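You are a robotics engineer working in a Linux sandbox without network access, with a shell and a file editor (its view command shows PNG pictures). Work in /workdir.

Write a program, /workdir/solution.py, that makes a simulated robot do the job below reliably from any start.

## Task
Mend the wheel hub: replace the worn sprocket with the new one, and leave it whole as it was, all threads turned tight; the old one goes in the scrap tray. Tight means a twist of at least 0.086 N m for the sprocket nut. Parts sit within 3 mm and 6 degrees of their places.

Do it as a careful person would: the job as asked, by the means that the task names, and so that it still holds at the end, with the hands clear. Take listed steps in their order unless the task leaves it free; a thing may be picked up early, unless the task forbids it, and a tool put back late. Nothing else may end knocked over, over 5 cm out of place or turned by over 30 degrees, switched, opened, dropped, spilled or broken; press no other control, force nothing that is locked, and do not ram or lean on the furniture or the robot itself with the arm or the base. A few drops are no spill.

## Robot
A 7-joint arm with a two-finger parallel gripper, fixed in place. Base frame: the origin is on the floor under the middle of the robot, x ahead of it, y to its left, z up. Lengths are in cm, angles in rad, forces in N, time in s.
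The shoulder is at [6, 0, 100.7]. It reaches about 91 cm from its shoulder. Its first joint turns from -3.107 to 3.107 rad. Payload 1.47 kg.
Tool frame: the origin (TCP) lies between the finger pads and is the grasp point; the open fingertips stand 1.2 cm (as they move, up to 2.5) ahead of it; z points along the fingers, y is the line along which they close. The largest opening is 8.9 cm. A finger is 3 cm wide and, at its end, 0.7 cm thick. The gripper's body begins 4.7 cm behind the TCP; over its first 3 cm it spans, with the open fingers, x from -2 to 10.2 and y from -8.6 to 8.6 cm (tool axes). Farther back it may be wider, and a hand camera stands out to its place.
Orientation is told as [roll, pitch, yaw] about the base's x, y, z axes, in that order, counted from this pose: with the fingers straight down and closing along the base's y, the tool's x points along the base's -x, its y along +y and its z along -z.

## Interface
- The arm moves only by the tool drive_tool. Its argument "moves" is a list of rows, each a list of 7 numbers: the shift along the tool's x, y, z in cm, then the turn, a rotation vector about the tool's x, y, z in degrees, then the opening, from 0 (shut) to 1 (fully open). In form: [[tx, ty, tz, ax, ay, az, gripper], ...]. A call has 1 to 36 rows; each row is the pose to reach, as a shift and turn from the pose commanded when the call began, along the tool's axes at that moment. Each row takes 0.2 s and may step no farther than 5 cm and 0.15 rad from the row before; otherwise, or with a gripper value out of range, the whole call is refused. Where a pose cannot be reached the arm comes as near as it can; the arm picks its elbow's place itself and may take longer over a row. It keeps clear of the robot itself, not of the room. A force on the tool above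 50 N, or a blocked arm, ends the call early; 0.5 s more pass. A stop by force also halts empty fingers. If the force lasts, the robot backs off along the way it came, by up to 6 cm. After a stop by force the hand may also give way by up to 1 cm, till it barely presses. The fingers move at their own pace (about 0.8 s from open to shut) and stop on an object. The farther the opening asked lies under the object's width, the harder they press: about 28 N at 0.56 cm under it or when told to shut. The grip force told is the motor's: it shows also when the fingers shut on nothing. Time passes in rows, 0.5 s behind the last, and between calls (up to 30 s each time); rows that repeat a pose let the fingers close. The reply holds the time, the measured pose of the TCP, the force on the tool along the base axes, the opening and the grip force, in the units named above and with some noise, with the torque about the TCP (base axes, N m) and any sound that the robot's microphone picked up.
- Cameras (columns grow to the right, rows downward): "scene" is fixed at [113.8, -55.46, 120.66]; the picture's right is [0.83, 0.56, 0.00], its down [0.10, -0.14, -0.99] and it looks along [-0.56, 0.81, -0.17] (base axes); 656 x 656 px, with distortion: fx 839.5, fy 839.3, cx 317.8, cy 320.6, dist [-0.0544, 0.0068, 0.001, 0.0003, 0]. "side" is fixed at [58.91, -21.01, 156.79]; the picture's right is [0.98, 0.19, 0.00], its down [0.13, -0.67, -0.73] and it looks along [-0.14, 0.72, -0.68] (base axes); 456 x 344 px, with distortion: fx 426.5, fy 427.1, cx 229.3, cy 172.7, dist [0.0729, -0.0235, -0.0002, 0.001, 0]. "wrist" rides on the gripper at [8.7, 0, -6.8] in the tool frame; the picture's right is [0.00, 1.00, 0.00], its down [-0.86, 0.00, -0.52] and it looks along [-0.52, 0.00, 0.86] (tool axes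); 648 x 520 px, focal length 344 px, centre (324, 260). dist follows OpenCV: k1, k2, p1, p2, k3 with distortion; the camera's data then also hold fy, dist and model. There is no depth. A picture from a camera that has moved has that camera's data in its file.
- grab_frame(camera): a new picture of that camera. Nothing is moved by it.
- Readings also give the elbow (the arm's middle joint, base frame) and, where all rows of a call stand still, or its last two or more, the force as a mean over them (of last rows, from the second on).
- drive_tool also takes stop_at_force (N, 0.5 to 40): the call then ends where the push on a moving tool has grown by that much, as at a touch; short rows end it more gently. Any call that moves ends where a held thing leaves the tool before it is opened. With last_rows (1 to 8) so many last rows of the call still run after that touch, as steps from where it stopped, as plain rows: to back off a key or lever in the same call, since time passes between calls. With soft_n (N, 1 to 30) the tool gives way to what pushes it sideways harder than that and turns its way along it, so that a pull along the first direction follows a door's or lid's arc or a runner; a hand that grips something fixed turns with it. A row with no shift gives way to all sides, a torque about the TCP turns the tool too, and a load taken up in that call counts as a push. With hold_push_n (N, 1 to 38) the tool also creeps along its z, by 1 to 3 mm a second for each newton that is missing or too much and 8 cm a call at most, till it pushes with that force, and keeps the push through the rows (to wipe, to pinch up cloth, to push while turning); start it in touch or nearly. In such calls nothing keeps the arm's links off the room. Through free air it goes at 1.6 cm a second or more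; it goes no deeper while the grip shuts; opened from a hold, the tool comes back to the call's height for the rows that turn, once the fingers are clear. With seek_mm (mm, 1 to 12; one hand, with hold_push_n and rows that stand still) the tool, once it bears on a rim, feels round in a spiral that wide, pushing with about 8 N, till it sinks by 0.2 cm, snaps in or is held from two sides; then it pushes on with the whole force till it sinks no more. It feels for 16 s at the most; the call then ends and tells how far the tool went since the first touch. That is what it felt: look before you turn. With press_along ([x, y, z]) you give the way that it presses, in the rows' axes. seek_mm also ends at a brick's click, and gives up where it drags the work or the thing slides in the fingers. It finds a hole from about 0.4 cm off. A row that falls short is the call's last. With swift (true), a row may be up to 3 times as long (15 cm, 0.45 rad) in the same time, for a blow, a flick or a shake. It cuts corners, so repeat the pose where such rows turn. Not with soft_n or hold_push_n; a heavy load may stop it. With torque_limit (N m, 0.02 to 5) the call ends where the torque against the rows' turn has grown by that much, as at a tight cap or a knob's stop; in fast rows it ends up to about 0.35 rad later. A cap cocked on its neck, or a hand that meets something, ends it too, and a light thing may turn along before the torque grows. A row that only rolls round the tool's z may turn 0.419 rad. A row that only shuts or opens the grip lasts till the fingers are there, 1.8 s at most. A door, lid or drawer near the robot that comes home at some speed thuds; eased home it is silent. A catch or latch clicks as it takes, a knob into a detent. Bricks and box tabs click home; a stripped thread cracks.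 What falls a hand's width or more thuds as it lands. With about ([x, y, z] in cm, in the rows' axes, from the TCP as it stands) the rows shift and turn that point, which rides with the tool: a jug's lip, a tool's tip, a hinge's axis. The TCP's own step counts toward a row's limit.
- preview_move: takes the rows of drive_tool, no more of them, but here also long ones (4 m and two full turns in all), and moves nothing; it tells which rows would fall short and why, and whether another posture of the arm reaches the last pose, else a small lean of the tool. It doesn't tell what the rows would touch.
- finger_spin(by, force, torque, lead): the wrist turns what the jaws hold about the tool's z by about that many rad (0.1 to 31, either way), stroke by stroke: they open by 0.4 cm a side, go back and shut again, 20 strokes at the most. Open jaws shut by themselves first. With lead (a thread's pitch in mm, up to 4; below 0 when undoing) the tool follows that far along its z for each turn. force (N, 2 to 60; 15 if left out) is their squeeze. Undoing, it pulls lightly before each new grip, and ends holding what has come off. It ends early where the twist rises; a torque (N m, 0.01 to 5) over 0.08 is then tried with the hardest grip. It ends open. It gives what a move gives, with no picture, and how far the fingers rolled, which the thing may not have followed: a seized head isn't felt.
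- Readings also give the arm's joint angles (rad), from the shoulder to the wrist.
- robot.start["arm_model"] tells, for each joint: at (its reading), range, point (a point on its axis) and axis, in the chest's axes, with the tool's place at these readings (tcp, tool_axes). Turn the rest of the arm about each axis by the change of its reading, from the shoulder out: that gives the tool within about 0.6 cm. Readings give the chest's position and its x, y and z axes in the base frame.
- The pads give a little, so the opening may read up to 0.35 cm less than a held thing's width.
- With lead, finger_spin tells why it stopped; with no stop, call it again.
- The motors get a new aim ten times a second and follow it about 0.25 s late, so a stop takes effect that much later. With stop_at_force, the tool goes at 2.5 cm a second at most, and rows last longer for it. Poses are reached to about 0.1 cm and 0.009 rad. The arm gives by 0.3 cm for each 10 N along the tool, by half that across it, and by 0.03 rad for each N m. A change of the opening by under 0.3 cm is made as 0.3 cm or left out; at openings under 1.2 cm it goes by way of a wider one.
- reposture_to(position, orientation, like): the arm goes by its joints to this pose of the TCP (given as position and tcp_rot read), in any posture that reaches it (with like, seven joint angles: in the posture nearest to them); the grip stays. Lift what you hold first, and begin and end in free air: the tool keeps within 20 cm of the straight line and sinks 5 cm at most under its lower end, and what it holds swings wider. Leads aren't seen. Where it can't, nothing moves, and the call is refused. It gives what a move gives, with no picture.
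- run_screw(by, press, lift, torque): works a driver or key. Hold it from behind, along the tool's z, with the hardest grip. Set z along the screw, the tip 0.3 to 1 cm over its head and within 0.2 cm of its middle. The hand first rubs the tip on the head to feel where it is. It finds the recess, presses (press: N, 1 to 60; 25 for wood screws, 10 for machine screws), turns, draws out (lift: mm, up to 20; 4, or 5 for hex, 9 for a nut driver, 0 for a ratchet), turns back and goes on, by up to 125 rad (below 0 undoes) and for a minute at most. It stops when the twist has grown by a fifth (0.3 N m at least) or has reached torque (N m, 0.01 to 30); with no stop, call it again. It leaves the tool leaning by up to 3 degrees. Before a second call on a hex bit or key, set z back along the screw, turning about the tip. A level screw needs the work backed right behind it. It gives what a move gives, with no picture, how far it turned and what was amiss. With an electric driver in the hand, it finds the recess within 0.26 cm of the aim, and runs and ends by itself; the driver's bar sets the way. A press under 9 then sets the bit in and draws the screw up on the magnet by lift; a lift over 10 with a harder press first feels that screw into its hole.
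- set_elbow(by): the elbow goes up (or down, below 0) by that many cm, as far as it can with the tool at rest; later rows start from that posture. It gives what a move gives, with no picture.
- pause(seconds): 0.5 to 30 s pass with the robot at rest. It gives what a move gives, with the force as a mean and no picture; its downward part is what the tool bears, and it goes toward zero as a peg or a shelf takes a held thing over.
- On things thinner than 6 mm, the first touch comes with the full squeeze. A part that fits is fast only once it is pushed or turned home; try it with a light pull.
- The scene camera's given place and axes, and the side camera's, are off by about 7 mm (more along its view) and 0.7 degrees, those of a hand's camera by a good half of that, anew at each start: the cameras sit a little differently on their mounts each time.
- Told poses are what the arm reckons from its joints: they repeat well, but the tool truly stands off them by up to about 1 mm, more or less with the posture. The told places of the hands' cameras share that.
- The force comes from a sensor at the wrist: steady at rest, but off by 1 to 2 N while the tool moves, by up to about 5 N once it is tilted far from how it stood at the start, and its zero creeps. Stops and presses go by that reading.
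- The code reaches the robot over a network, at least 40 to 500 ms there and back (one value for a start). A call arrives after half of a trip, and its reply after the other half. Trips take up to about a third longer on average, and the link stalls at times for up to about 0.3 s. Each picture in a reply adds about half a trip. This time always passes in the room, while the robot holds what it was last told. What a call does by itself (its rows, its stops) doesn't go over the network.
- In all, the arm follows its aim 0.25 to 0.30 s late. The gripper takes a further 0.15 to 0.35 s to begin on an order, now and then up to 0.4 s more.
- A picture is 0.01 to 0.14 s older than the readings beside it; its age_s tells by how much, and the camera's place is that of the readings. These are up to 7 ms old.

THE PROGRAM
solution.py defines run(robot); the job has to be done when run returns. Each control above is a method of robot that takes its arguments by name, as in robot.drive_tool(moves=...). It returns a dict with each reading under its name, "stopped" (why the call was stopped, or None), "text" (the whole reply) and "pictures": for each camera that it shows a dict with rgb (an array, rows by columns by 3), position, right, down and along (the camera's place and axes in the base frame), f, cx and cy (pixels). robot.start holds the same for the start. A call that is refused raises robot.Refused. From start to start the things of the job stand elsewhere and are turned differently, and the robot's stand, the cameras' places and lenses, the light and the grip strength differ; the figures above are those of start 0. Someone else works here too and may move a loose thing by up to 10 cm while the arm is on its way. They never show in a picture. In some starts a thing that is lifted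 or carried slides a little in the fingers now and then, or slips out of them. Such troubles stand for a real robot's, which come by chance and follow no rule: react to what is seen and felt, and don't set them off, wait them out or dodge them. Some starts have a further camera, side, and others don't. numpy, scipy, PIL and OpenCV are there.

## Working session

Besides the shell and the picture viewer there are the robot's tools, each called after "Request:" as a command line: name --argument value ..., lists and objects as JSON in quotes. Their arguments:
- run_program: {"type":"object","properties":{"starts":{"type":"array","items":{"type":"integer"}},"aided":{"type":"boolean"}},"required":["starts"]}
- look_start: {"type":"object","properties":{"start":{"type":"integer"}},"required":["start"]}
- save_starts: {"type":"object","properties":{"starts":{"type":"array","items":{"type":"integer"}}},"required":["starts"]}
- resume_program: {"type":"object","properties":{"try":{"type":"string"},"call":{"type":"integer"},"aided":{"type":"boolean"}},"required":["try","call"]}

Start 0 reads:
clock: 0.0
position: [16.55, 44.18, 118.66]
tcp_rot: [0.002, 0.0, 0.002]
ft_force: [0.0, 0.0, 0.0]
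wrist_torque: [0.0, 0.0, 0.0]
grip_width: 8.87
grasp_force: 0.1
joint angles: [1.332, 0.002, 0.005, 1.403, 0.0, 1.737, -1.806]
elbow: [7.22, 5.11, 130.02]
chest position: [-0.0, 0.01, 100.71]
chest axes: [[1.0, 0.0, 0.0], [0.0, 1.0, 0.0], [0.0, 0.0, 1.0]]
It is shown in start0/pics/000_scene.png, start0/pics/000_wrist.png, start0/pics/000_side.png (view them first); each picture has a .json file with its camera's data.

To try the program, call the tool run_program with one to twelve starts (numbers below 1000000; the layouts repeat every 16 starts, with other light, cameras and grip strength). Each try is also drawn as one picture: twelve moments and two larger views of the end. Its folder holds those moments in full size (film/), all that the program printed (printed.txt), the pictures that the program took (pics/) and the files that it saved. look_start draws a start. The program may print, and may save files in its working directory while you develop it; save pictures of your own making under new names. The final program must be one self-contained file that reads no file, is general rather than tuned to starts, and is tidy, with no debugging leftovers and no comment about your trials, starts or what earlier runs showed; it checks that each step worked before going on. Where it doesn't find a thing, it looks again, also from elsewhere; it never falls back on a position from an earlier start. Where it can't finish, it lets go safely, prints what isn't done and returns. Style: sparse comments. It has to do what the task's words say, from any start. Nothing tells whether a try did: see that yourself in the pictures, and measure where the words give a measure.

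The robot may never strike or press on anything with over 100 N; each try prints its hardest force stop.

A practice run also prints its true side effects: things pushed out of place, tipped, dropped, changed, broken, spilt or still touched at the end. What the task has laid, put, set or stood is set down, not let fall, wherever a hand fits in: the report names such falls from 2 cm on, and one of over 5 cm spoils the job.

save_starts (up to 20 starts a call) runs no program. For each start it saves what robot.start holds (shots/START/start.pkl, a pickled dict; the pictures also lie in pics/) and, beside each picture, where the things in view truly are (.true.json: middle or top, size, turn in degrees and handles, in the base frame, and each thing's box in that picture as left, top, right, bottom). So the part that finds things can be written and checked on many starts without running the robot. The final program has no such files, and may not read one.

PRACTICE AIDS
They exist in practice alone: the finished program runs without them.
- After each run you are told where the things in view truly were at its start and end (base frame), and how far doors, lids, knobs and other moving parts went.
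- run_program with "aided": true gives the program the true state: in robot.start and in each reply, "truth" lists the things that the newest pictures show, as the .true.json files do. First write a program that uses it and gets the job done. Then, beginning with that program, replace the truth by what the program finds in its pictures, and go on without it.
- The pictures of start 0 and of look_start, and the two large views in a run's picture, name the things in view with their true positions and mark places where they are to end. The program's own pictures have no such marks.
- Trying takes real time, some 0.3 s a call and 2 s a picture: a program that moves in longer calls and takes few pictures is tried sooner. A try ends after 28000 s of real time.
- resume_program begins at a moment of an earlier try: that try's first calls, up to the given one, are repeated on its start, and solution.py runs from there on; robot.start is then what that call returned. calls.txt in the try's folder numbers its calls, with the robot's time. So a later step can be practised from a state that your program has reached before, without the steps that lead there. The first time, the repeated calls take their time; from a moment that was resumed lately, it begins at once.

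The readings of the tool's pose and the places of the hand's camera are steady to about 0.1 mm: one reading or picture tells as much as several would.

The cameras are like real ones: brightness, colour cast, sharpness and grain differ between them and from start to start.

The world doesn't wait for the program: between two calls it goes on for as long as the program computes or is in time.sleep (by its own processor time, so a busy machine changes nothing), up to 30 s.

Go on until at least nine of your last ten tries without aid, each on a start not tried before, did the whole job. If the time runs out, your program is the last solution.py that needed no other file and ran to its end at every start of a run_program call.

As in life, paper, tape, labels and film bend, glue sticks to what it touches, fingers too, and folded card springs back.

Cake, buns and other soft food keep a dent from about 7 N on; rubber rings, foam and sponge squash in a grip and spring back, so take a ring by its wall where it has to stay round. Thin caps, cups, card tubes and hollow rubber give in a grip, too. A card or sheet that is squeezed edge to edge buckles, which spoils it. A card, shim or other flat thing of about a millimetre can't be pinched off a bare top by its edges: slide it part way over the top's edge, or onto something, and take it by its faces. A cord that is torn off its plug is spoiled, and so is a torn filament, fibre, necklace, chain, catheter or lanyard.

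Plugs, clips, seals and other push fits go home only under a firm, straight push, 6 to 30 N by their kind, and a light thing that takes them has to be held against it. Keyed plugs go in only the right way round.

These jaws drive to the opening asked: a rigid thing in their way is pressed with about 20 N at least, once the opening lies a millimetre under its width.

```bash
cd /workdir; ls -laR . | head -50; cat start0/pics/*.json; nproc; free -g; python3 -c "import cv2, scipy, numpy; print(cv2.__version__, scipy.__version__, numpy.__version__)"
```

```text
.:
total 16
drwxr-xr-x  4 agent agent 4096 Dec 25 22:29 .
drwxr-xr-x 22 root  root  4096 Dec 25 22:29 ..
drwxr-xr-x  2 agent agent 4096 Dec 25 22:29 pics
drwxr-xr-x  3 agent agent 4096 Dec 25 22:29 start0

./pics:
total 8
drwxr-xr-x 2 agent agent 4096 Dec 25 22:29 .
drwxr-xr-x 4 agent agent 4096 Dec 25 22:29 ..

./start0:
total 12
drwxr-xr-x 3 agent agent 4096 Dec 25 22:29 .
drwxr-xr-x 4 agent agent 4096 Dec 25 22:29 ..
drwxr-xr-x 2 agent agent 4096 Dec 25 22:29 pics

./start0/pics:
total 1320
drwxr-xr-x 2 agent agent   4096 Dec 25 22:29 .
drwxr-xr-x 3 agent agent   4096 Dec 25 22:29 ..
-rw-r--r-- 1 agent agent    273 Jan  1  1970 000_scene.json
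-rw-r--r-- 1 agent agent 549688 Jan  1  1970 000_scene.png
-rw-r--r-- 1 agent agent    273 Jan  1  1970 000_side.json
-rw-r--r-- 1 agent agent 263052 Jan  1  1970 000_side.png
-rw-r--r-- 1 agent agent    188 Jan  1  1970 000_wrist.json
-rw-r--r-- 1 agent agent 508734 Jan  1  1970 000_wrist.png
{"position": [113.8, -55.46, 120.66], "right": [0.8259, 0.5638, 0.0], "down": [0.0966, -0.1415, -0.9852], "along": [-0.5554, 0.8137, -0.1713], "f": 839.5, "cx": 317.8, "cy": 320.6, "fy": 839.3, "dist": [-0.0544, 0.0068, 0.001, 0.0003, 0], "model": "radial", "age_s": 0.018}{"position": [58.91, -21.01, 156.79], "right": [0.9819, 0.1894, 0.0], "down": [0.1292, -0.6701, -0.7309], "along": [-0.1384, 0.7177, -0.6824], "f": 426.5, "cx": 229.3, "cy": 172.7, "fy": 427.1, "dist": [0.0729, -0.0235, -0.0002, 0.001, 0], "model": "radial", "age_s": 0.04}{"position": [7.84, 44.25, 125.43], "right": [-0.0015, 1.0, 0.0013], "down": [0.856, 0.0006, 0.517], "along": [0.517, 0.0019, -0.856], "f": 343.8, "cx": 324.0, "cy": 260.0, "age_s": 0.044}2
               total        used        free      shared  buff/cache   available
Mem:               3           0           3           0           0           3
Swap:              0           0           0
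4.12.0 1.16.1 2.3.5
```

View /workdir/start0/pics/000_scene.png

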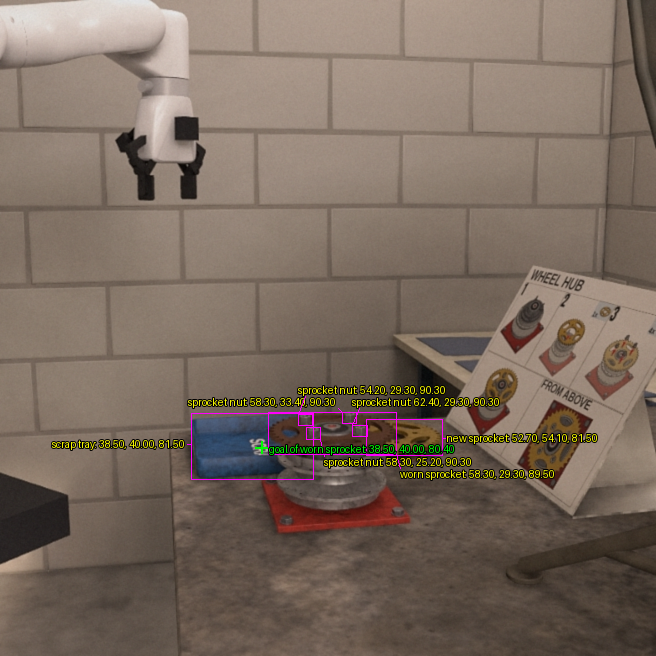

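View /workdir/start0/pics/000_wrist.png

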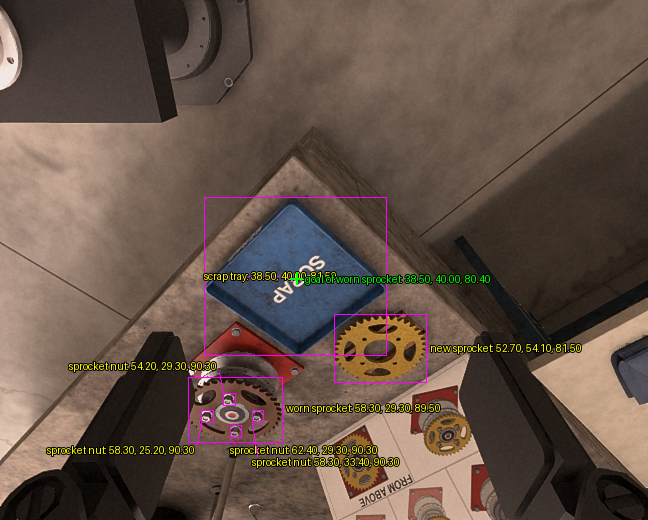

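View /workdir/start0/pics/000_side.png

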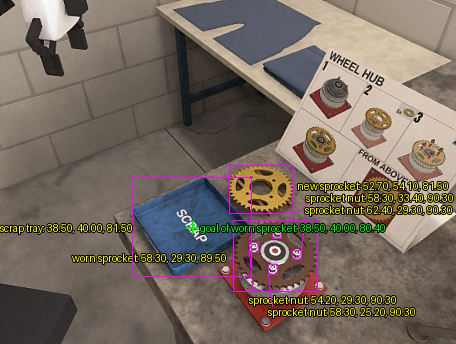

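Request:
save_starts --starts '[0,1,2,3,4,5,6,7,8,9,10,11,12,13,14,15]'

```text
shots/0: start.pkl, pics/000_scene.true.json, pics/000_wrist.true.json, pics/000_side.true.json
shots/1: start.pkl, pics/000_scene.true.json, pics/000_wrist.true.json, pics/000_side.true.json
shots/2: start.pkl, pics/000_scene.true.json, pics/000_wrist.true.json, pics/000_side.true.json
shots/3: start.pkl, pics/000_scene.true.json, pics/000_wrist.true.json, pics/000_side.true.json
shots/4: start.pkl, pics/000_scene.true.json, pics/000_wrist.true.json, pics/000_side.true.json
shots/5: start.pkl, pics/000_scene.true.json, pics/000_wrist.true.json, pics/000_side.true.json
shots/6: start.pkl, pics/000_scene.true.json, pics/000_wrist.true.json, pics/000_side.true.json
shots/7: start.pkl, pics/000_scene.true.json, pics/000_wrist.true.json, pics/000_side.true.json
shots/8: start.pkl, pics/000_scene.true.json, pics/000_wrist.true.json, pics/000_side.true.json
shots/9: start.pkl, pics/000_scene.true.json, pics/000_wrist.true.json, pics/000_side.true.json
shots/10: start.pkl, pics/000_scene.true.json, pics/000_wrist.true.json, pics/000_side.true.json
shots/11: start.pkl, pics/000_scene.true.json, pics/000_wrist.true.json, pics/000_side.true.json
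shots/12: start.pkl, pics/000_scene.true.json, pics/000_wrist.true.json, pics/000_side.true.json
shots/13: start.pkl, pics/000_scene.true.json, pics/000_wrist.true.json, pics/000_side.true.json
shots/14: start.pkl, pics/000_scene.true.json, pics/000_wrist.true.json, pics/000_side.true.json
shots/15: start.pkl, pics/000_scene.true.json, pics/000_wrist.true.json, pics/000_side.true.json
```

```bash
cd /workdir; ls shots/0 shots/0/pics; cat shots/0/pics/000_wrist.true.json; echo; python3 -c "
import pickle
s=pickle.load(open('shots/0/start.pkl','rb'))
for k,v in s.items():
    if k=='pictures':
        for c,p in v.items(): print(c,{a:(b if a!='rgb' else b.shape) for a,b in p.items()})
    else: print(k,v)
"
python3 -c "
import pickle,json,glob
for i in range(16):
    s=pickle.load(open(f'shots/{i}/start.pkl','rb'))
    print(i,s['position'],s['tcp_rot'],s['chest_position'] if 'chest_position' in s else '',list(s['pictures']))
    seen={}
    for f in glob.glob(f'shots/{i}/pics/*.true.json'):
        t=json.load(open(f))
        print('   ',f, str(t)[:50])
"
```

```text
shots/0:
pics
start.pkl

shots/0/pics:
000_scene.json
000_scene.png
000_scene.true.json
000_side.json
000_side.png
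000_side.true.json
000_wrist.json
000_wrist.png
000_wrist.true.json
{"time_s": 0.0, "things": [{"name": "new sprocket", "centre": [52.7, 54.1, 81.5], "size": [15.8, 15.8, 0.6], "yaw": 0.0, "tilt": 0, "foot_top_z": [81.2, 81.8], "box": [334, 314, 426, 382]}, {"name": "sprocket nut", "centre": [62.4, 29.3, 90.3], "size": [1.7, 1.7, 1.0], "yaw": -45.0, "tilt": 0, "foot_top_z": [89.8, 90.8], "box": [230, 425, 241, 437]}, {"name": "sprocket nut", "centre": [58.3, 33.4, 90.3], "size": [1.7, 1.7, 1.0], "yaw": -45.0, "tilt": 0, "foot_top_z": [89.8, 90.8], "box": [252, 410, 263, 422]}, {"name": "sprocket nut", "centre": [54.2, 29.3, 90.3], "size": [1.7, 1.7, 1.0], "yaw": -45.0, "tilt": 0, "foot_top_z": [89.8, 90.8], "box": [223, 393, 235, 405]}, {"name": "sprocket nut", "centre": [58.3, 25.2, 90.3], "size": [1.7, 1.7, 1.0], "yaw": -45.0, "tilt": 0, "foot_top_z": [89.8, 90.8], "box": [201, 410, 213, 422]}, {"name": "worn sprocket", "centre": [58.3, 29.3, 89.5], "size": [15.8, 15.8, 0.6], "yaw": -45.0, "tilt": 0, "foot_top_z": [89.2, 89.8], "box": [188, 377, 282, 442]}, {"name": "scrap tray", "top": [38.5, 40.0, 80.4], "size": [19.0, 19.0], "yaw": -45.0}, {"name": "scrap tray", "centre": [38.5, 40.0, 81.5], "size": [20.0, 20.0, 3.0], "yaw": -45.0, "tilt": 0, "foot_top_z": [80.0, 83.0], "box": [204, 197, 386, 355]}]}
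stopped None
text clock: 0.0
position: [16.55, 44.18, 118.66]
tcp_rot: [0.002, 0.0, 0.002]
ft_force: [0.0, 0.0, 0.0]
wrist_torque: [0.0, 0.0, 0.0]
grip_width: 8.87
grasp_force: 0.1
joint angles: [1.332, 0.002, 0.005, 1.403, 0.0, 1.737, -1.806]
elbow: [7.22, 5.11, 130.02]
chest position: [-0.0, 0.01, 100.71]
chest axes: [[1.0, 0.0, 0.0], [0.0, 1.0, 0.0], [0.0, 0.0, 1.0]]
clock 0.0
position [16.55, 44.18, 118.66]
tcp_rot [0.002, 0.0, 0.002]
ft_force [0.0, 0.0, 0.0]
wrist_torque [0.0, 0.0, 0.0]
grip_width 8.87
grasp_force 0.1
joint angles [1.332, 0.002, 0.005, 1.403, 0.0, 1.737, -1.806]
elbow [7.22, 5.11, 130.02]
chest position [-0.0, 0.01, 100.71]
chest axes [[1.0, 0.0, 0.0], [0.0, 1.0, 0.0], [0.0, 0.0, 1.0]]
scene {'position': array([113.8 , -55.46, 120.66]), 'right': array([0.8259, 0.5638, 0.    ]), 'down': array([ 0.0966, -0.1415, -0.9852]), 'along': array([-0.5554,  0.8137, -0.1713]), 'f': 839.5, 'cx': 317.8, 'cy': 320.6, 'fy': 839.3, 'dist': array([-0.0544,  0.0068,  0.001 ,  0.0003,  0.    ]), 'model': 'radial', 'age_s': 0.018, 'rgb': (656, 656, 3)}
wrist {'position': array([  7.84,  44.25, 125.43]), 'right': array([-0.0015,  1.    ,  0.0013]), 'down': array([8.56e-01, 6.00e-04, 5.17e-01]), 'along': array([ 0.517 ,  0.0019, -0.856 ]), 'f': 343.8, 'cx': 324.0, 'cy': 260.0, 'age_s': 0.044, 'rgb': (520, 648, 3)}
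side {'position': array([ 58.91, -21.01, 156.79]), 'right': array([0.9819, 0.1894, 0.    ]), 'down': array([ 0.1292, -0.6701, -0.7309]), 'along': array([-0.1384,  0.7177, -0.6824]), 'f': 426.5, 'cx': 229.3, 'cy': 172.7, 'fy': 427.1, 'dist': array([ 0.0729, -0.0235, -0.0002,  0.001 ,  0.    ]), 'model': 'radial', 'age_s': 0.04, 'rgb': (344, 456, 3)}
arm_model {'at': [1.33151, 0.00105, 0.00471, 1.40272, 0.00017, 1.7359, -1.80729], 'range': [[-3.05433, 3.05433], [-2.02458, 2.05949], [-3.05433, 3.05433], [-0.05236, 3.15905], [-3.05433, 3.05433], [-1.65806, 3.10669], [-3.05433, 3.05433]], 'point': [[6.0, 0.0, 0.0], [6.0, 0.0, 0.0], [6.01, 0.03, 29.3], [7.23, 5.14, 29.29], [14.78, 36.73, 42.63], [14.78, 36.73, 42.63], [16.55, 44.14, 32.94]], 'axis': [[0.0, 0.0, 1.0], [-0.9715, 0.237, 0.0], [0.0003, 0.0011, 1.0], [-0.9726, 0.2325, 0.0], [0.2292, 0.9591, 0.1662], [-0.9726, 0.2324, 0.0002], [0.0002, 0.0018, -1.0]], 'slides': [False, False, False, False, False, False, False], 'tcp': [16.55, 44.17, 17.96], 'tool_axes': [[-1.0, -0.0019, -0.0002], [-0.0019, 1.0, 0.0018], [0.0002, 0.0018, -1.0]]}
0 [16.55, 44.18, 118.66] [0.002, 0.0, 0.002]  ['scene', 'wrist', 'side']
    shots/0/pics/000_wrist.true.json {'time_s': 0.0, 'things': [{'name': 'new sprocket'
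    shots/0/pics/000_side.true.json {'time_s': 0.0, 'things': [{'name': 'new sprocket'
    shots/0/pics/000_scene.true.json {'time_s': 0.0, 'things': [{'name': 'new sprocket'
1 [35.47, -29.74, 109.56] [0.0, -0.002, 0.002]  ['scene', 'wrist', 'side']
    shots/1/pics/000_wrist.true.json {'time_s': 0.0, 'things': [{'name': 'new sprocket'
    shots/1/pics/000_side.true.json {'time_s': 0.0, 'things': [{'name': 'new sprocket'
    shots/1/pics/000_scene.true.json {'time_s': 0.0, 'things': [{'name': 'new sprocket'
2 [41.58, 18.89, 111.56] [0.0, 0.0, 0.0]  ['scene', 'wrist', 'side']
    shots/2/pics/000_wrist.true.json {'time_s': 0.0, 'things': [{'name': 'new sprocket'
    shots/2/pics/000_side.true.json {'time_s': 0.0, 'things': [{'name': 'new sprocket'
    shots/2/pics/000_scene.true.json {'time_s': 0.0, 'things': [{'name': 'new sprocket'
3 [22.15, 45.25, 113.65] [0.0, 0.0, 0.0]  ['scene', 'wrist', 'side']
    shots/3/pics/000_wrist.true.json {'time_s': 0.0, 'things': [{'name': 'new sprocket'
    shots/3/pics/000_side.true.json {'time_s': 0.0, 'things': [{'name': 'new sprocket'
    shots/3/pics/000_scene.true.json {'time_s': 0.0, 'things': [{'name': 'new sprocket'
4 [29.2, 13.02, 119.69] [0.0, 0.0, 0.002]  ['scene', 'wrist', 'side']
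    shots/4/pics/000_wrist.true.json {'time_s': 0.0, 'things': [{'name': 'new sprocket'
    shots/4/pics/000_side.true.json {'time_s': 0.0, 'things': [{'name': 'new sprocket'
    shots/4/pics/000_scene.true.json {'time_s': 0.0, 'things': [{'name': 'new sprocket'
5 [13.85, 44.17, 117.82] [0.0, 0.0, 0.0]  ['scene', 'wrist', 'side']
    shots/5/pics/000_wrist.true.json {'time_s': 0.0, 'things': [{'name': 'new sprocket'
    shots/5/pics/000_side.true.json {'time_s': 0.0, 'things': [{'name': 'new sprocket'
    shots/5/pics/000_scene.true.json {'time_s': 0.0, 'things': [{'name': 'new sprocket'
6 [37.9, 37.61, 111.64] [0.0, 0.0, 0.0]  ['scene', 'wrist', 'side']
    shots/6/pics/000_wrist.true.json {'time_s': 0.0, 'things': [{'name': 'new sprocket'
    shots/6/pics/000_side.true.json {'time_s': 0.0, 'things': [{'name': 'new sprocket'
    shots/6/pics/000_scene.true.json {'time_s': 0.0, 'things': [{'name': 'new sprocket'
7 [36.3, -5.52, 118.28] [0.0, 0.002, 0.0]  ['scene', 'wrist', 'side']
    shots/7/pics/000_wrist.true.json {'time_s': 0.0, 'things': [{'name': 'new sprocket'
    shots/7/pics/000_side.true.json {'time_s': 0.0, 'things': [{'name': 'new sprocket'
    shots/7/pics/000_scene.true.json {'time_s': 0.0, 'things': [{'name': 'new sprocket'
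8 [29.18, 29.84, 118.02] [0.0, 0.0, 0.0]  ['scene', 'wrist', 'side']
    shots/8/pics/000_wrist.true.json {'time_s': 0.0, 'things': [{'name': 'new sprocket'
    shots/8/pics/000_side.true.json {'time_s': 0.0, 'things': [{'name': 'new sprocket'
    shots/8/pics/000_scene.true.json {'time_s': 0.0, 'things': [{'name': 'new sprocket'
9 [45.1, -14.16, 117.88] [-0.002, -0.002, -0.002]  ['scene', 'wrist', 'side']
    shots/9/pics/000_wrist.true.json {'time_s': 0.0, 'things': [{'name': 'new sprocket'
    shots/9/pics/000_side.true.json {'time_s': 0.0, 'things': [{'name': 'new sprocket'
    shots/9/pics/000_scene.true.json {'time_s': 0.0, 'things': [{'name': 'new sprocket'
10 [39.09, 2.19, 116.37] [0.0, 0.0, 0.0]  ['scene', 'wrist', 'side']
    shots/10/pics/000_wrist.true.json {'time_s': 0.0, 'things': [{'name': 'new sprocket'
    shots/10/pics/000_side.true.json {'time_s': 0.0, 'things': [{'name': 'new sprocket'
    shots/10/pics/000_scene.true.json {'time_s': 0.0, 'things': [{'name': 'new sprocket'
11 [39.16, -0.8, 114.27] [0.0, 0.0, 0.002]  ['scene', 'wrist', 'side']
    shots/11/pics/000_wrist.true.json {'time_s': 0.0, 'things': [{'name': 'new sprocket'
    shots/11/pics/000_side.true.json {'time_s': 0.0, 'things': [{'name': 'new sprocket'
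    shots/11/pics/000_scene.true.json {'time_s': 0.0, 'things': [{'name': 'new sprocket'
12 [27.15, 45.55, 109.64] [0.0, 0.0, 0.0]  ['scene', 'wrist', 'side']
    shots/12/pics/000_wrist.true.json {'time_s': 0.0, 'things': [{'name': 'new sprocket'
    shots/12/pics/000_side.true.json {'time_s': 0.0, 'things': [{'name': 'new sprocket'
    shots/12/pics/000_scene.true.json {'time_s': 0.0, 'things': [{'name': 'new sprocket'
13 [16.53, 39.04, 109.25] [0.0, 0.002, 0.0]  ['scene', 'wrist', 'side']
    shots/13/pics/000_wrist.true.json {'time_s': 0.0, 'things': [{'name': 'new sprocket'
    shots/13/pics/000_side.true.json {'time_s': 0.0, 'things': [{'name': 'new sprocket'
    shots/13/pics/000_scene.true.json {'time_s': 0.0, 'things': [{'name': 'new sprocket'
14 [39.09, -1.72, 117.57] [0.0, 0.0, -0.002]  ['scene', 'wrist', 'side']
    shots/14/pics/000_wrist.true.json {'time_s': 0.0, 'things': [{'name': 'new sprocket'
    shots/14/pics/000_side.true.json {'time_s': 0.0, 'things': [{'name': 'new sprocket'
    shots/14/pics/000_scene.true.json {'time_s': 0.0, 'things': [{'name': 'new sprocket'
15 [4.99, 47.12, 115.31] [-0.002, 0.0, 0.0]  ['scene', 'wrist', 'side']
    shots/15/pics/000_wrist.true.json {'time_s': 0.0, 'things': [{'name': 'new sprocket'
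    shots/15/pics/000_side.true.json {'time_s': 0.0, 'things': [{'name': 'new sprocket'
    shots/15/pics/000_scene.true.json {'time_s': 0.0, 'things': [{'name': 'new sprocket'
```

```bash
cd /workdir; python3 -c "
import pickle,json,glob
import numpy as np
from PIL import Image
for i in range(16):
    s=pickle.load(open(f'shots/{i}/start.pkl','rb'))
    print(i,s['position'],s['chest position'],s['joint angles'], s['pictures']['wrist']['f'],s['pictures']['wrist']['rgb'].shape)
    seen={}
    for f in glob.glob(f'shots/{i}/pics/*.true.json'):
        t=json.load(open(f))
        for th in t['things']:
            th.pop('box',None)
            seen[json.dumps(th)]=1
    for k in sorted(seen): 
        t=json.loads(k)
        if 'centre' in t: print('    ',t['name'],t['centre'],t['size'],t['yaw'],t['tilt'])
import cv2
for cam in ['wrist','scene','side']:
  for h in range(2):
    ims=[]
    for i in range(8*h,8*h+8):
        s=pickle.load(open(f'shots/{i}/start.pkl','rb'))
        im=s['pictures'][cam]['rgb']
        im=cv2.resize(im,(500,int(500*im.shape[0]/im.shape[1])),interpolation=cv2.INTER_AREA)
        c=np.zeros((500 if cam=='scene' else 410,500,3),np.uint8); c[:im.shape[0]]=im[:c.shape[0]]
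        ims.append(c)
    Image.fromarray(np.vstack([np.hstack(ims[:4]),np.hstack(ims[4:])])).save(f'pics/m_{cam}{h}.png')
"
```

```text
0 [16.55, 44.18, 118.66] [-0.0, 0.01, 100.71] [1.332, 0.002, 0.005, 1.403, 0.0, 1.737, -1.806] 343.8 (520, 648, 3)
     new sprocket [52.7, 54.1, 81.5] [15.8, 15.8, 0.6] 0.0 0
     scrap tray [38.5, 40.0, 81.5] [20.0, 20.0, 3.0] -45.0 0
     sprocket nut [54.2, 29.3, 90.3] [1.7, 1.7, 1.0] -45.0 0
     sprocket nut [58.3, 25.2, 90.3] [1.7, 1.7, 1.0] -45.0 0
     sprocket nut [58.3, 33.4, 90.3] [1.7, 1.7, 1.0] -45.0 0
     sprocket nut [62.4, 29.3, 90.3] [1.7, 1.7, 1.0] -45.0 0
     worn sprocket [58.3, 29.3, 89.5] [15.8, 15.8, 0.6] -45.0 0
1 [35.47, -29.74, 109.56] [-0.02, -0.01, 100.7] [-0.497, -0.208, -0.257, 1.885, -0.052, 1.456, 2.396] 343.8 (520, 648, 3)
     new sprocket [60.5, 1.2, 81.5] [15.8, 15.8, 0.6] -43.0 0
     scrap tray [40.5, 1.0, 81.5] [20.0, 20.0, 3.0] -90.0 0
     sprocket nut [44.1, -17.6, 90.3] [1.7, 1.7, 1.0] -90.0 0
     sprocket nut [44.1, -23.4, 90.3] [1.7, 1.7, 1.0] -90.0 0
     sprocket nut [49.9, -17.6, 90.3] [1.7, 1.7, 1.0] -90.0 0
     sprocket nut [49.9, -23.4, 90.3] [1.7, 1.7, 1.0] -90.0 0
     worn sprocket [47.0, -20.5, 89.5] [15.8, 15.8, 0.6] -90.0 0
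2 [41.58, 18.89, 111.56] [0.0, 0.02, 100.7] [1.237, -0.309, -0.614, 1.864, -0.176, 1.532, -2.491] 343.8 (520, 648, 3)
     new sprocket [60.5, 11.0, 81.5] [15.8, 15.8, 0.6] -45.0 0
     scrap tray [40.5, 11.0, 81.5] [20.0, 20.0, 3.0] -90.0 0
     sprocket nut [44.1, -13.4, 90.3] [1.7, 1.7, 1.0] -90.0 0
     sprocket nut [44.1, -7.6, 90.3] [1.7, 1.7, 1.0] -90.0 0
     sprocket nut [49.9, -13.4, 90.3] [1.7, 1.7, 1.0] -90.0 0
     sprocket nut [49.9, -7.6, 90.3] [1.7, 1.7, 1.0] -90.0 0
     sprocket rest [60.5, 11.0, 80.6] [16.0, 6.8, 1.2] -90.0 0
     worn sprocket [47.0, -10.5, 89.5] [15.8, 15.8, 0.6] -90.0 0
3 [22.15, 45.25, 113.65] [0.0, -0.01, 100.71] [1.206, 0.038, 0.021, 1.508, 0.0, 1.595, -1.915] 343.8 (520, 648, 3)
     new sprocket [56.2, 43.5, 81.5] [15.8, 15.8, 0.6] 0.0 0
     scrap tray [42.1, 29.3, 81.5] [20.0, 20.0, 3.0] -45.0 0
     sprocket nut [57.8, 18.7, 90.3] [1.7, 1.7, 1.0] -45.0 0
     sprocket nut [61.9, 14.6, 90.3] [1.7, 1.7, 1.0] -45.0 0
     sprocket nut [61.9, 22.8, 90.3] [1.7, 1.7, 1.0] -45.0 0
     sprocket nut [66.0, 18.7, 90.3] [1.7, 1.7, 1.0] -45.0 0
     worn sprocket [61.9, 18.7, 89.5] [15.8, 15.8, 0.6] -45.0 0
4 [29.2, 13.02, 119.69] [0.01, 0.01, 100.71] [1.021, -0.635, -0.276, 1.895, -0.169, 1.859, -2.395] 343.8 (520, 648, 3)
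     new sprocket [49.1, 57.6, 81.5] [15.8, 15.8, 0.6] 0.0 0
     sprocket nut [50.7, 32.9, 90.3] [1.7, 1.7, 1.0] -45.0 0
     sprocket nut [54.8, 28.8, 90.3] [1.7, 1.7, 1.0] -45.0 0
     sprocket nut [54.8, 37.0, 90.3] [1.7, 1.7, 1.0] -45.0 0
     sprocket nut [58.9, 32.9, 90.3] [1.7, 1.7, 1.0] -45.0 0
     worn sprocket [54.8, 32.9, 89.5] [15.8, 15.8, 0.6] -45.0 0
5 [13.85, 44.17, 117.82] [-0.0, 0.01, 100.71] [1.372, -0.03, 0.023, 1.463, 0.0, 1.709, -1.747] 343.8 (520, 648, 3)
     new sprocket [42.1, 50.6, 81.5] [15.8, 15.8, 0.6] 0.0 0
     scrap tray [27.9, 36.4, 81.5] [20.0, 20.0, 3.0] -45.0 0
     sprocket nut [43.6, 25.8, 90.3] [1.7, 1.7, 1.0] -45.0 0
     sprocket nut [47.7, 21.7, 90.3] [1.7, 1.7, 1.0] -45.0 0
     sprocket nut [47.7, 29.9, 90.3] [1.7, 1.7, 1.0] -45.0 0
     sprocket nut [51.8, 25.8, 90.3] [1.7, 1.7, 1.0] -45.0 0
     worn sprocket [47.7, 25.8, 89.5] [15.8, 15.8, 0.6] -45.0 0
6 [37.9, 37.61, 111.64] [-0.0, -0.02, 100.69] [0.836, 0.07, 0.033, 1.531, -0.002, 1.541, -2.272] 343.8 (520, 648, 3)
     new sprocket [49.1, 50.6, 81.5] [15.8, 15.8, 0.6] 0.0 0
     scrap tray [35.0, 36.4, 81.5] [20.0, 20.0, 3.0] -45.0 0
     sprocket nut [50.7, 25.8, 90.3] [1.7, 1.7, 1.0] -45.0 0
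     sprocket nut [54.8, 21.7, 90.3] [1.7, 1.7, 1.0] -45.0 0
     sprocket nut [54.8, 29.9, 90.3] [1.7, 1.7, 1.0] -45.0 0
     sprocket nut [58.9, 25.8, 90.3] [1.7, 1.7, 1.0] -45.0 0
     sprocket rest [49.1, 50.6, 80.6] [16.0, 6.8, 1.2] -45.0 0
     worn sprocket [54.8, 25.8, 89.5] [15.8, 15.8, 0.6] -45.0 0
7 [36.3, -5.52, 118.28] [0.0, 0.01, 100.71] [-1.553, -0.833, 0.675, 1.826, 0.525, 1.972, 2.306] 343.8 (520, 648, 3)
     new sprocket [49.1, 50.6, 81.5] [15.8, 15.8, 0.6] 0.0 0
     sprocket nut [50.7, 25.8, 90.3] [1.7, 1.7, 1.0] -45.0 0
     sprocket nut [54.8, 21.7, 90.3] [1.7, 1.7, 1.0] -45.0 0
     sprocket nut [54.8, 29.9, 90.3] [1.7, 1.7, 1.0] -45.0 0
     sprocket nut [58.9, 25.8, 90.3] [1.7, 1.7, 1.0] -45.0 0
     worn sprocket [54.8, 25.8, 89.5] [15.8, 15.8, 0.6] -45.0 0
8 [29.18, 29.84, 118.02] [-0.0, 0.01, 100.71] [0.895, -0.269, 0.012, 1.702, 0.003, 1.707, -2.236] 343.8 (520, 648, 3)
     new sprocket [56.2, 50.6, 81.5] [15.8, 15.8, 0.6] 0.0 0
     scrap tray [42.1, 36.4, 81.5] [20.0, 20.0, 3.0] -45.0 0
     sprocket nut [57.8, 25.8, 90.3] [1.7, 1.7, 1.0] -45.0 0
     sprocket nut [61.9, 21.7, 90.3] [1.7, 1.7, 1.0] -45.0 0
     sprocket nut [61.9, 29.9, 90.3] [1.7, 1.7, 1.0] -45.0 0
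     sprocket nut [66.0, 25.8, 90.3] [1.7, 1.7, 1.0] -45.0 0
     worn sprocket [61.9, 25.8, 89.5] [15.8, 15.8, 0.6] -45.0 0
9 [45.1, -14.16, 117.88] [0.01, -0.0, 100.72] [-0.929, -0.168, 0.504, 1.585, 0.08, 1.702, 2.723] 343.8 (520, 648, 3)
     new sprocket [60.5, 11.0, 81.5] [15.8, 15.8, 0.6] -45.0 0
     sprocket nut [44.1, -13.4, 90.3] [1.7, 1.7, 1.0] -90.0 0
     sprocket nut [44.1, -7.6, 90.3] [1.7, 1.7, 1.0] -90.0 0
     sprocket nut [49.9, -13.4, 90.3] [1.7, 1.7, 1.0] -90.0 0
     sprocket nut [49.9, -7.6, 90.3] [1.7, 1.7, 1.0] -90.0 0
     worn sprocket [47.0, -10.5, 89.5] [15.8, 15.8, 0.6] -90.0 0
10 [39.09, 2.19, 116.37] [-0.01, -0.01, 100.71] [1.196, -0.665, -0.679, 1.868, -0.41, 1.803, -2.613] 343.8 (520, 648, 3)
     new sprocket [45.6, 54.1, 81.5] [15.8, 15.8, 0.6] 0.0 0
     sprocket nut [47.2, 29.4, 90.3] [1.7, 1.7, 1.0] -45.0 0
     sprocket nut [51.3, 25.3, 90.3] [1.7, 1.7, 1.0] -45.0 0
     sprocket nut [51.3, 33.5, 90.3] [1.7, 1.7, 1.0] -45.0 0
     sprocket nut [55.4, 29.4, 90.3] [1.7, 1.7, 1.0] -45.0 0
     worn sprocket [51.3, 29.4, 89.5] [15.8, 15.8, 0.6] -45.0 0
11 [39.16, -0.8, 114.27] [0.01, -0.01, 100.7] [-1.379, -0.834, 0.75, 1.927, 0.553, 1.847, 2.489] 343.8 (520, 648, 3)
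     new sprocket [42.1, 50.6, 81.5] [15.8, 15.8, 0.6] 0.0 0
     sprocket nut [43.6, 25.8, 90.3] [1.7, 1.7, 1.0] -45.0 0
     sprocket nut [47.7, 21.7, 90.3] [1.7, 1.7, 1.0] -45.0 0
     sprocket nut [47.7, 29.9, 90.3] [1.7, 1.7, 1.0] -45.0 0
     sprocket nut [51.8, 25.8, 90.3] [1.7, 1.7, 1.0] -45.0 0
     worn sprocket [47.7, 25.8, 89.5] [15.8, 15.8, 0.6] -45.0 0
12 [27.15, 45.55, 109.64] [-0.0, 0.02, 100.71] [1.124, 0.089, 0.012, 1.564, 0.0, 1.489, -2.005] 343.8 (520, 648, 3)
     new sprocket [52.7, 54.1, 81.5] [15.8, 15.8, 0.6] 0.0 0
     scrap tray [38.5, 40.0, 81.5] [20.0, 20.0, 3.0] -45.0 0
     sprocket nut [54.2, 29.4, 90.3] [1.7, 1.7, 1.0] -45.0 0
     sprocket nut [58.3, 25.3, 90.3] [1.7, 1.7, 1.0] -45.0 0
     sprocket nut [58.3, 33.5, 90.3] [1.7, 1.7, 1.0] -45.0 0
     sprocket nut [62.4, 29.4, 90.3] [1.7, 1.7, 1.0] -45.0 0
     sprocket rest [52.7, 54.1, 80.6] [16.0, 6.8, 1.2] -45.0 0
     worn sprocket [58.3, 29.4, 89.5] [15.8, 15.8, 0.6] -45.0 0
13 [16.53, 39.04, 109.25] [0.01, -0.01, 100.71] [1.267, -0.248, 0.033, 1.941, 0.009, 1.449, -1.841] 343.8 (520, 648, 3)
     new sprocket [56.2, 50.6, 81.5] [15.8, 15.8, 0.6] 0.0 0
     scrap tray [42.1, 36.4, 81.5] [20.0, 20.0, 3.0] -45.0 0
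     sprocket nut [57.8, 25.8, 90.3] [1.7, 1.7, 1.0] -45.0 0
     sprocket nut [61.9, 21.7, 90.3] [1.7, 1.7, 1.0] -45.0 0
     sprocket nut [61.9, 29.9, 90.3] [1.7, 1.7, 1.0] -45.0 0
     sprocket nut [66.0, 25.8, 90.3] [1.7, 1.7, 1.0] -45.0 0
     worn sprocket [61.9, 25.8, 89.5] [15.8, 15.8, 0.6] -45.0 0
14 [39.09, -1.72, 117.57] [-0.01, -0.0, 100.71] [-1.4, -0.761, 0.735, 1.806, 0.511, 1.904, 2.506] 343.8 (520, 648, 3)
     new sprocket [60.5, 6.0, 81.5] [15.8, 15.8, 0.6] -45.0 0
     scrap tray [40.5, 6.0, 81.5] [20.0, 20.0, 3.0] -90.0 0
     sprocket nut [44.1, -12.6, 90.3] [1.7, 1.7, 1.0] -90.0 0
     sprocket nut [44.1, -18.4, 90.3] [1.7, 1.7, 1.0] -90.0 0
     sprocket nut [49.9, -12.6, 90.3] [1.7, 1.7, 1.0] -90.0 0
     sprocket nut [49.9, -18.4, 90.3] [1.7, 1.7, 1.0] -90.0 0
     sprocket rest [60.5, 6.0, 80.6] [16.0, 6.8, 1.2] -90.0 0
     worn sprocket [47.0, -15.5, 89.5] [15.8, 15.8, 0.6] -90.0 0
15 [4.99, 47.12, 115.31] [0.01, 0.02, 100.71] [1.581, 0.024, 0.01, 1.477, 0.0, 1.642, -1.548] 343.8 (520, 648, 3)
     new sprocket [4.0, 60.5, 81.5] [15.8, 15.8, 0.6] 45.0 0
     scrap tray [4.0, 40.5, 81.5] [20.0, 20.0, 3.0] 0.0 0
     sprocket nut [22.6, 44.1, 90.3] [1.7, 1.7, 1.0] 0.0 0
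     sprocket nut [22.6, 49.9, 90.3] [1.7, 1.7, 1.0] 0.0 0
     sprocket nut [28.4, 44.1, 90.3] [1.7, 1.7, 1.0] 0.0 0
     sprocket nut [28.4, 49.9, 90.3] [1.7, 1.7, 1.0] 0.0 0
     sprocket rest [4.0, 60.5, 80.6] [16.0, 6.8, 1.2] 0.0 0
     worn sprocket [25.5, 47.0, 89.5] [15.8, 15.8, 0.6] 0.0 0
```

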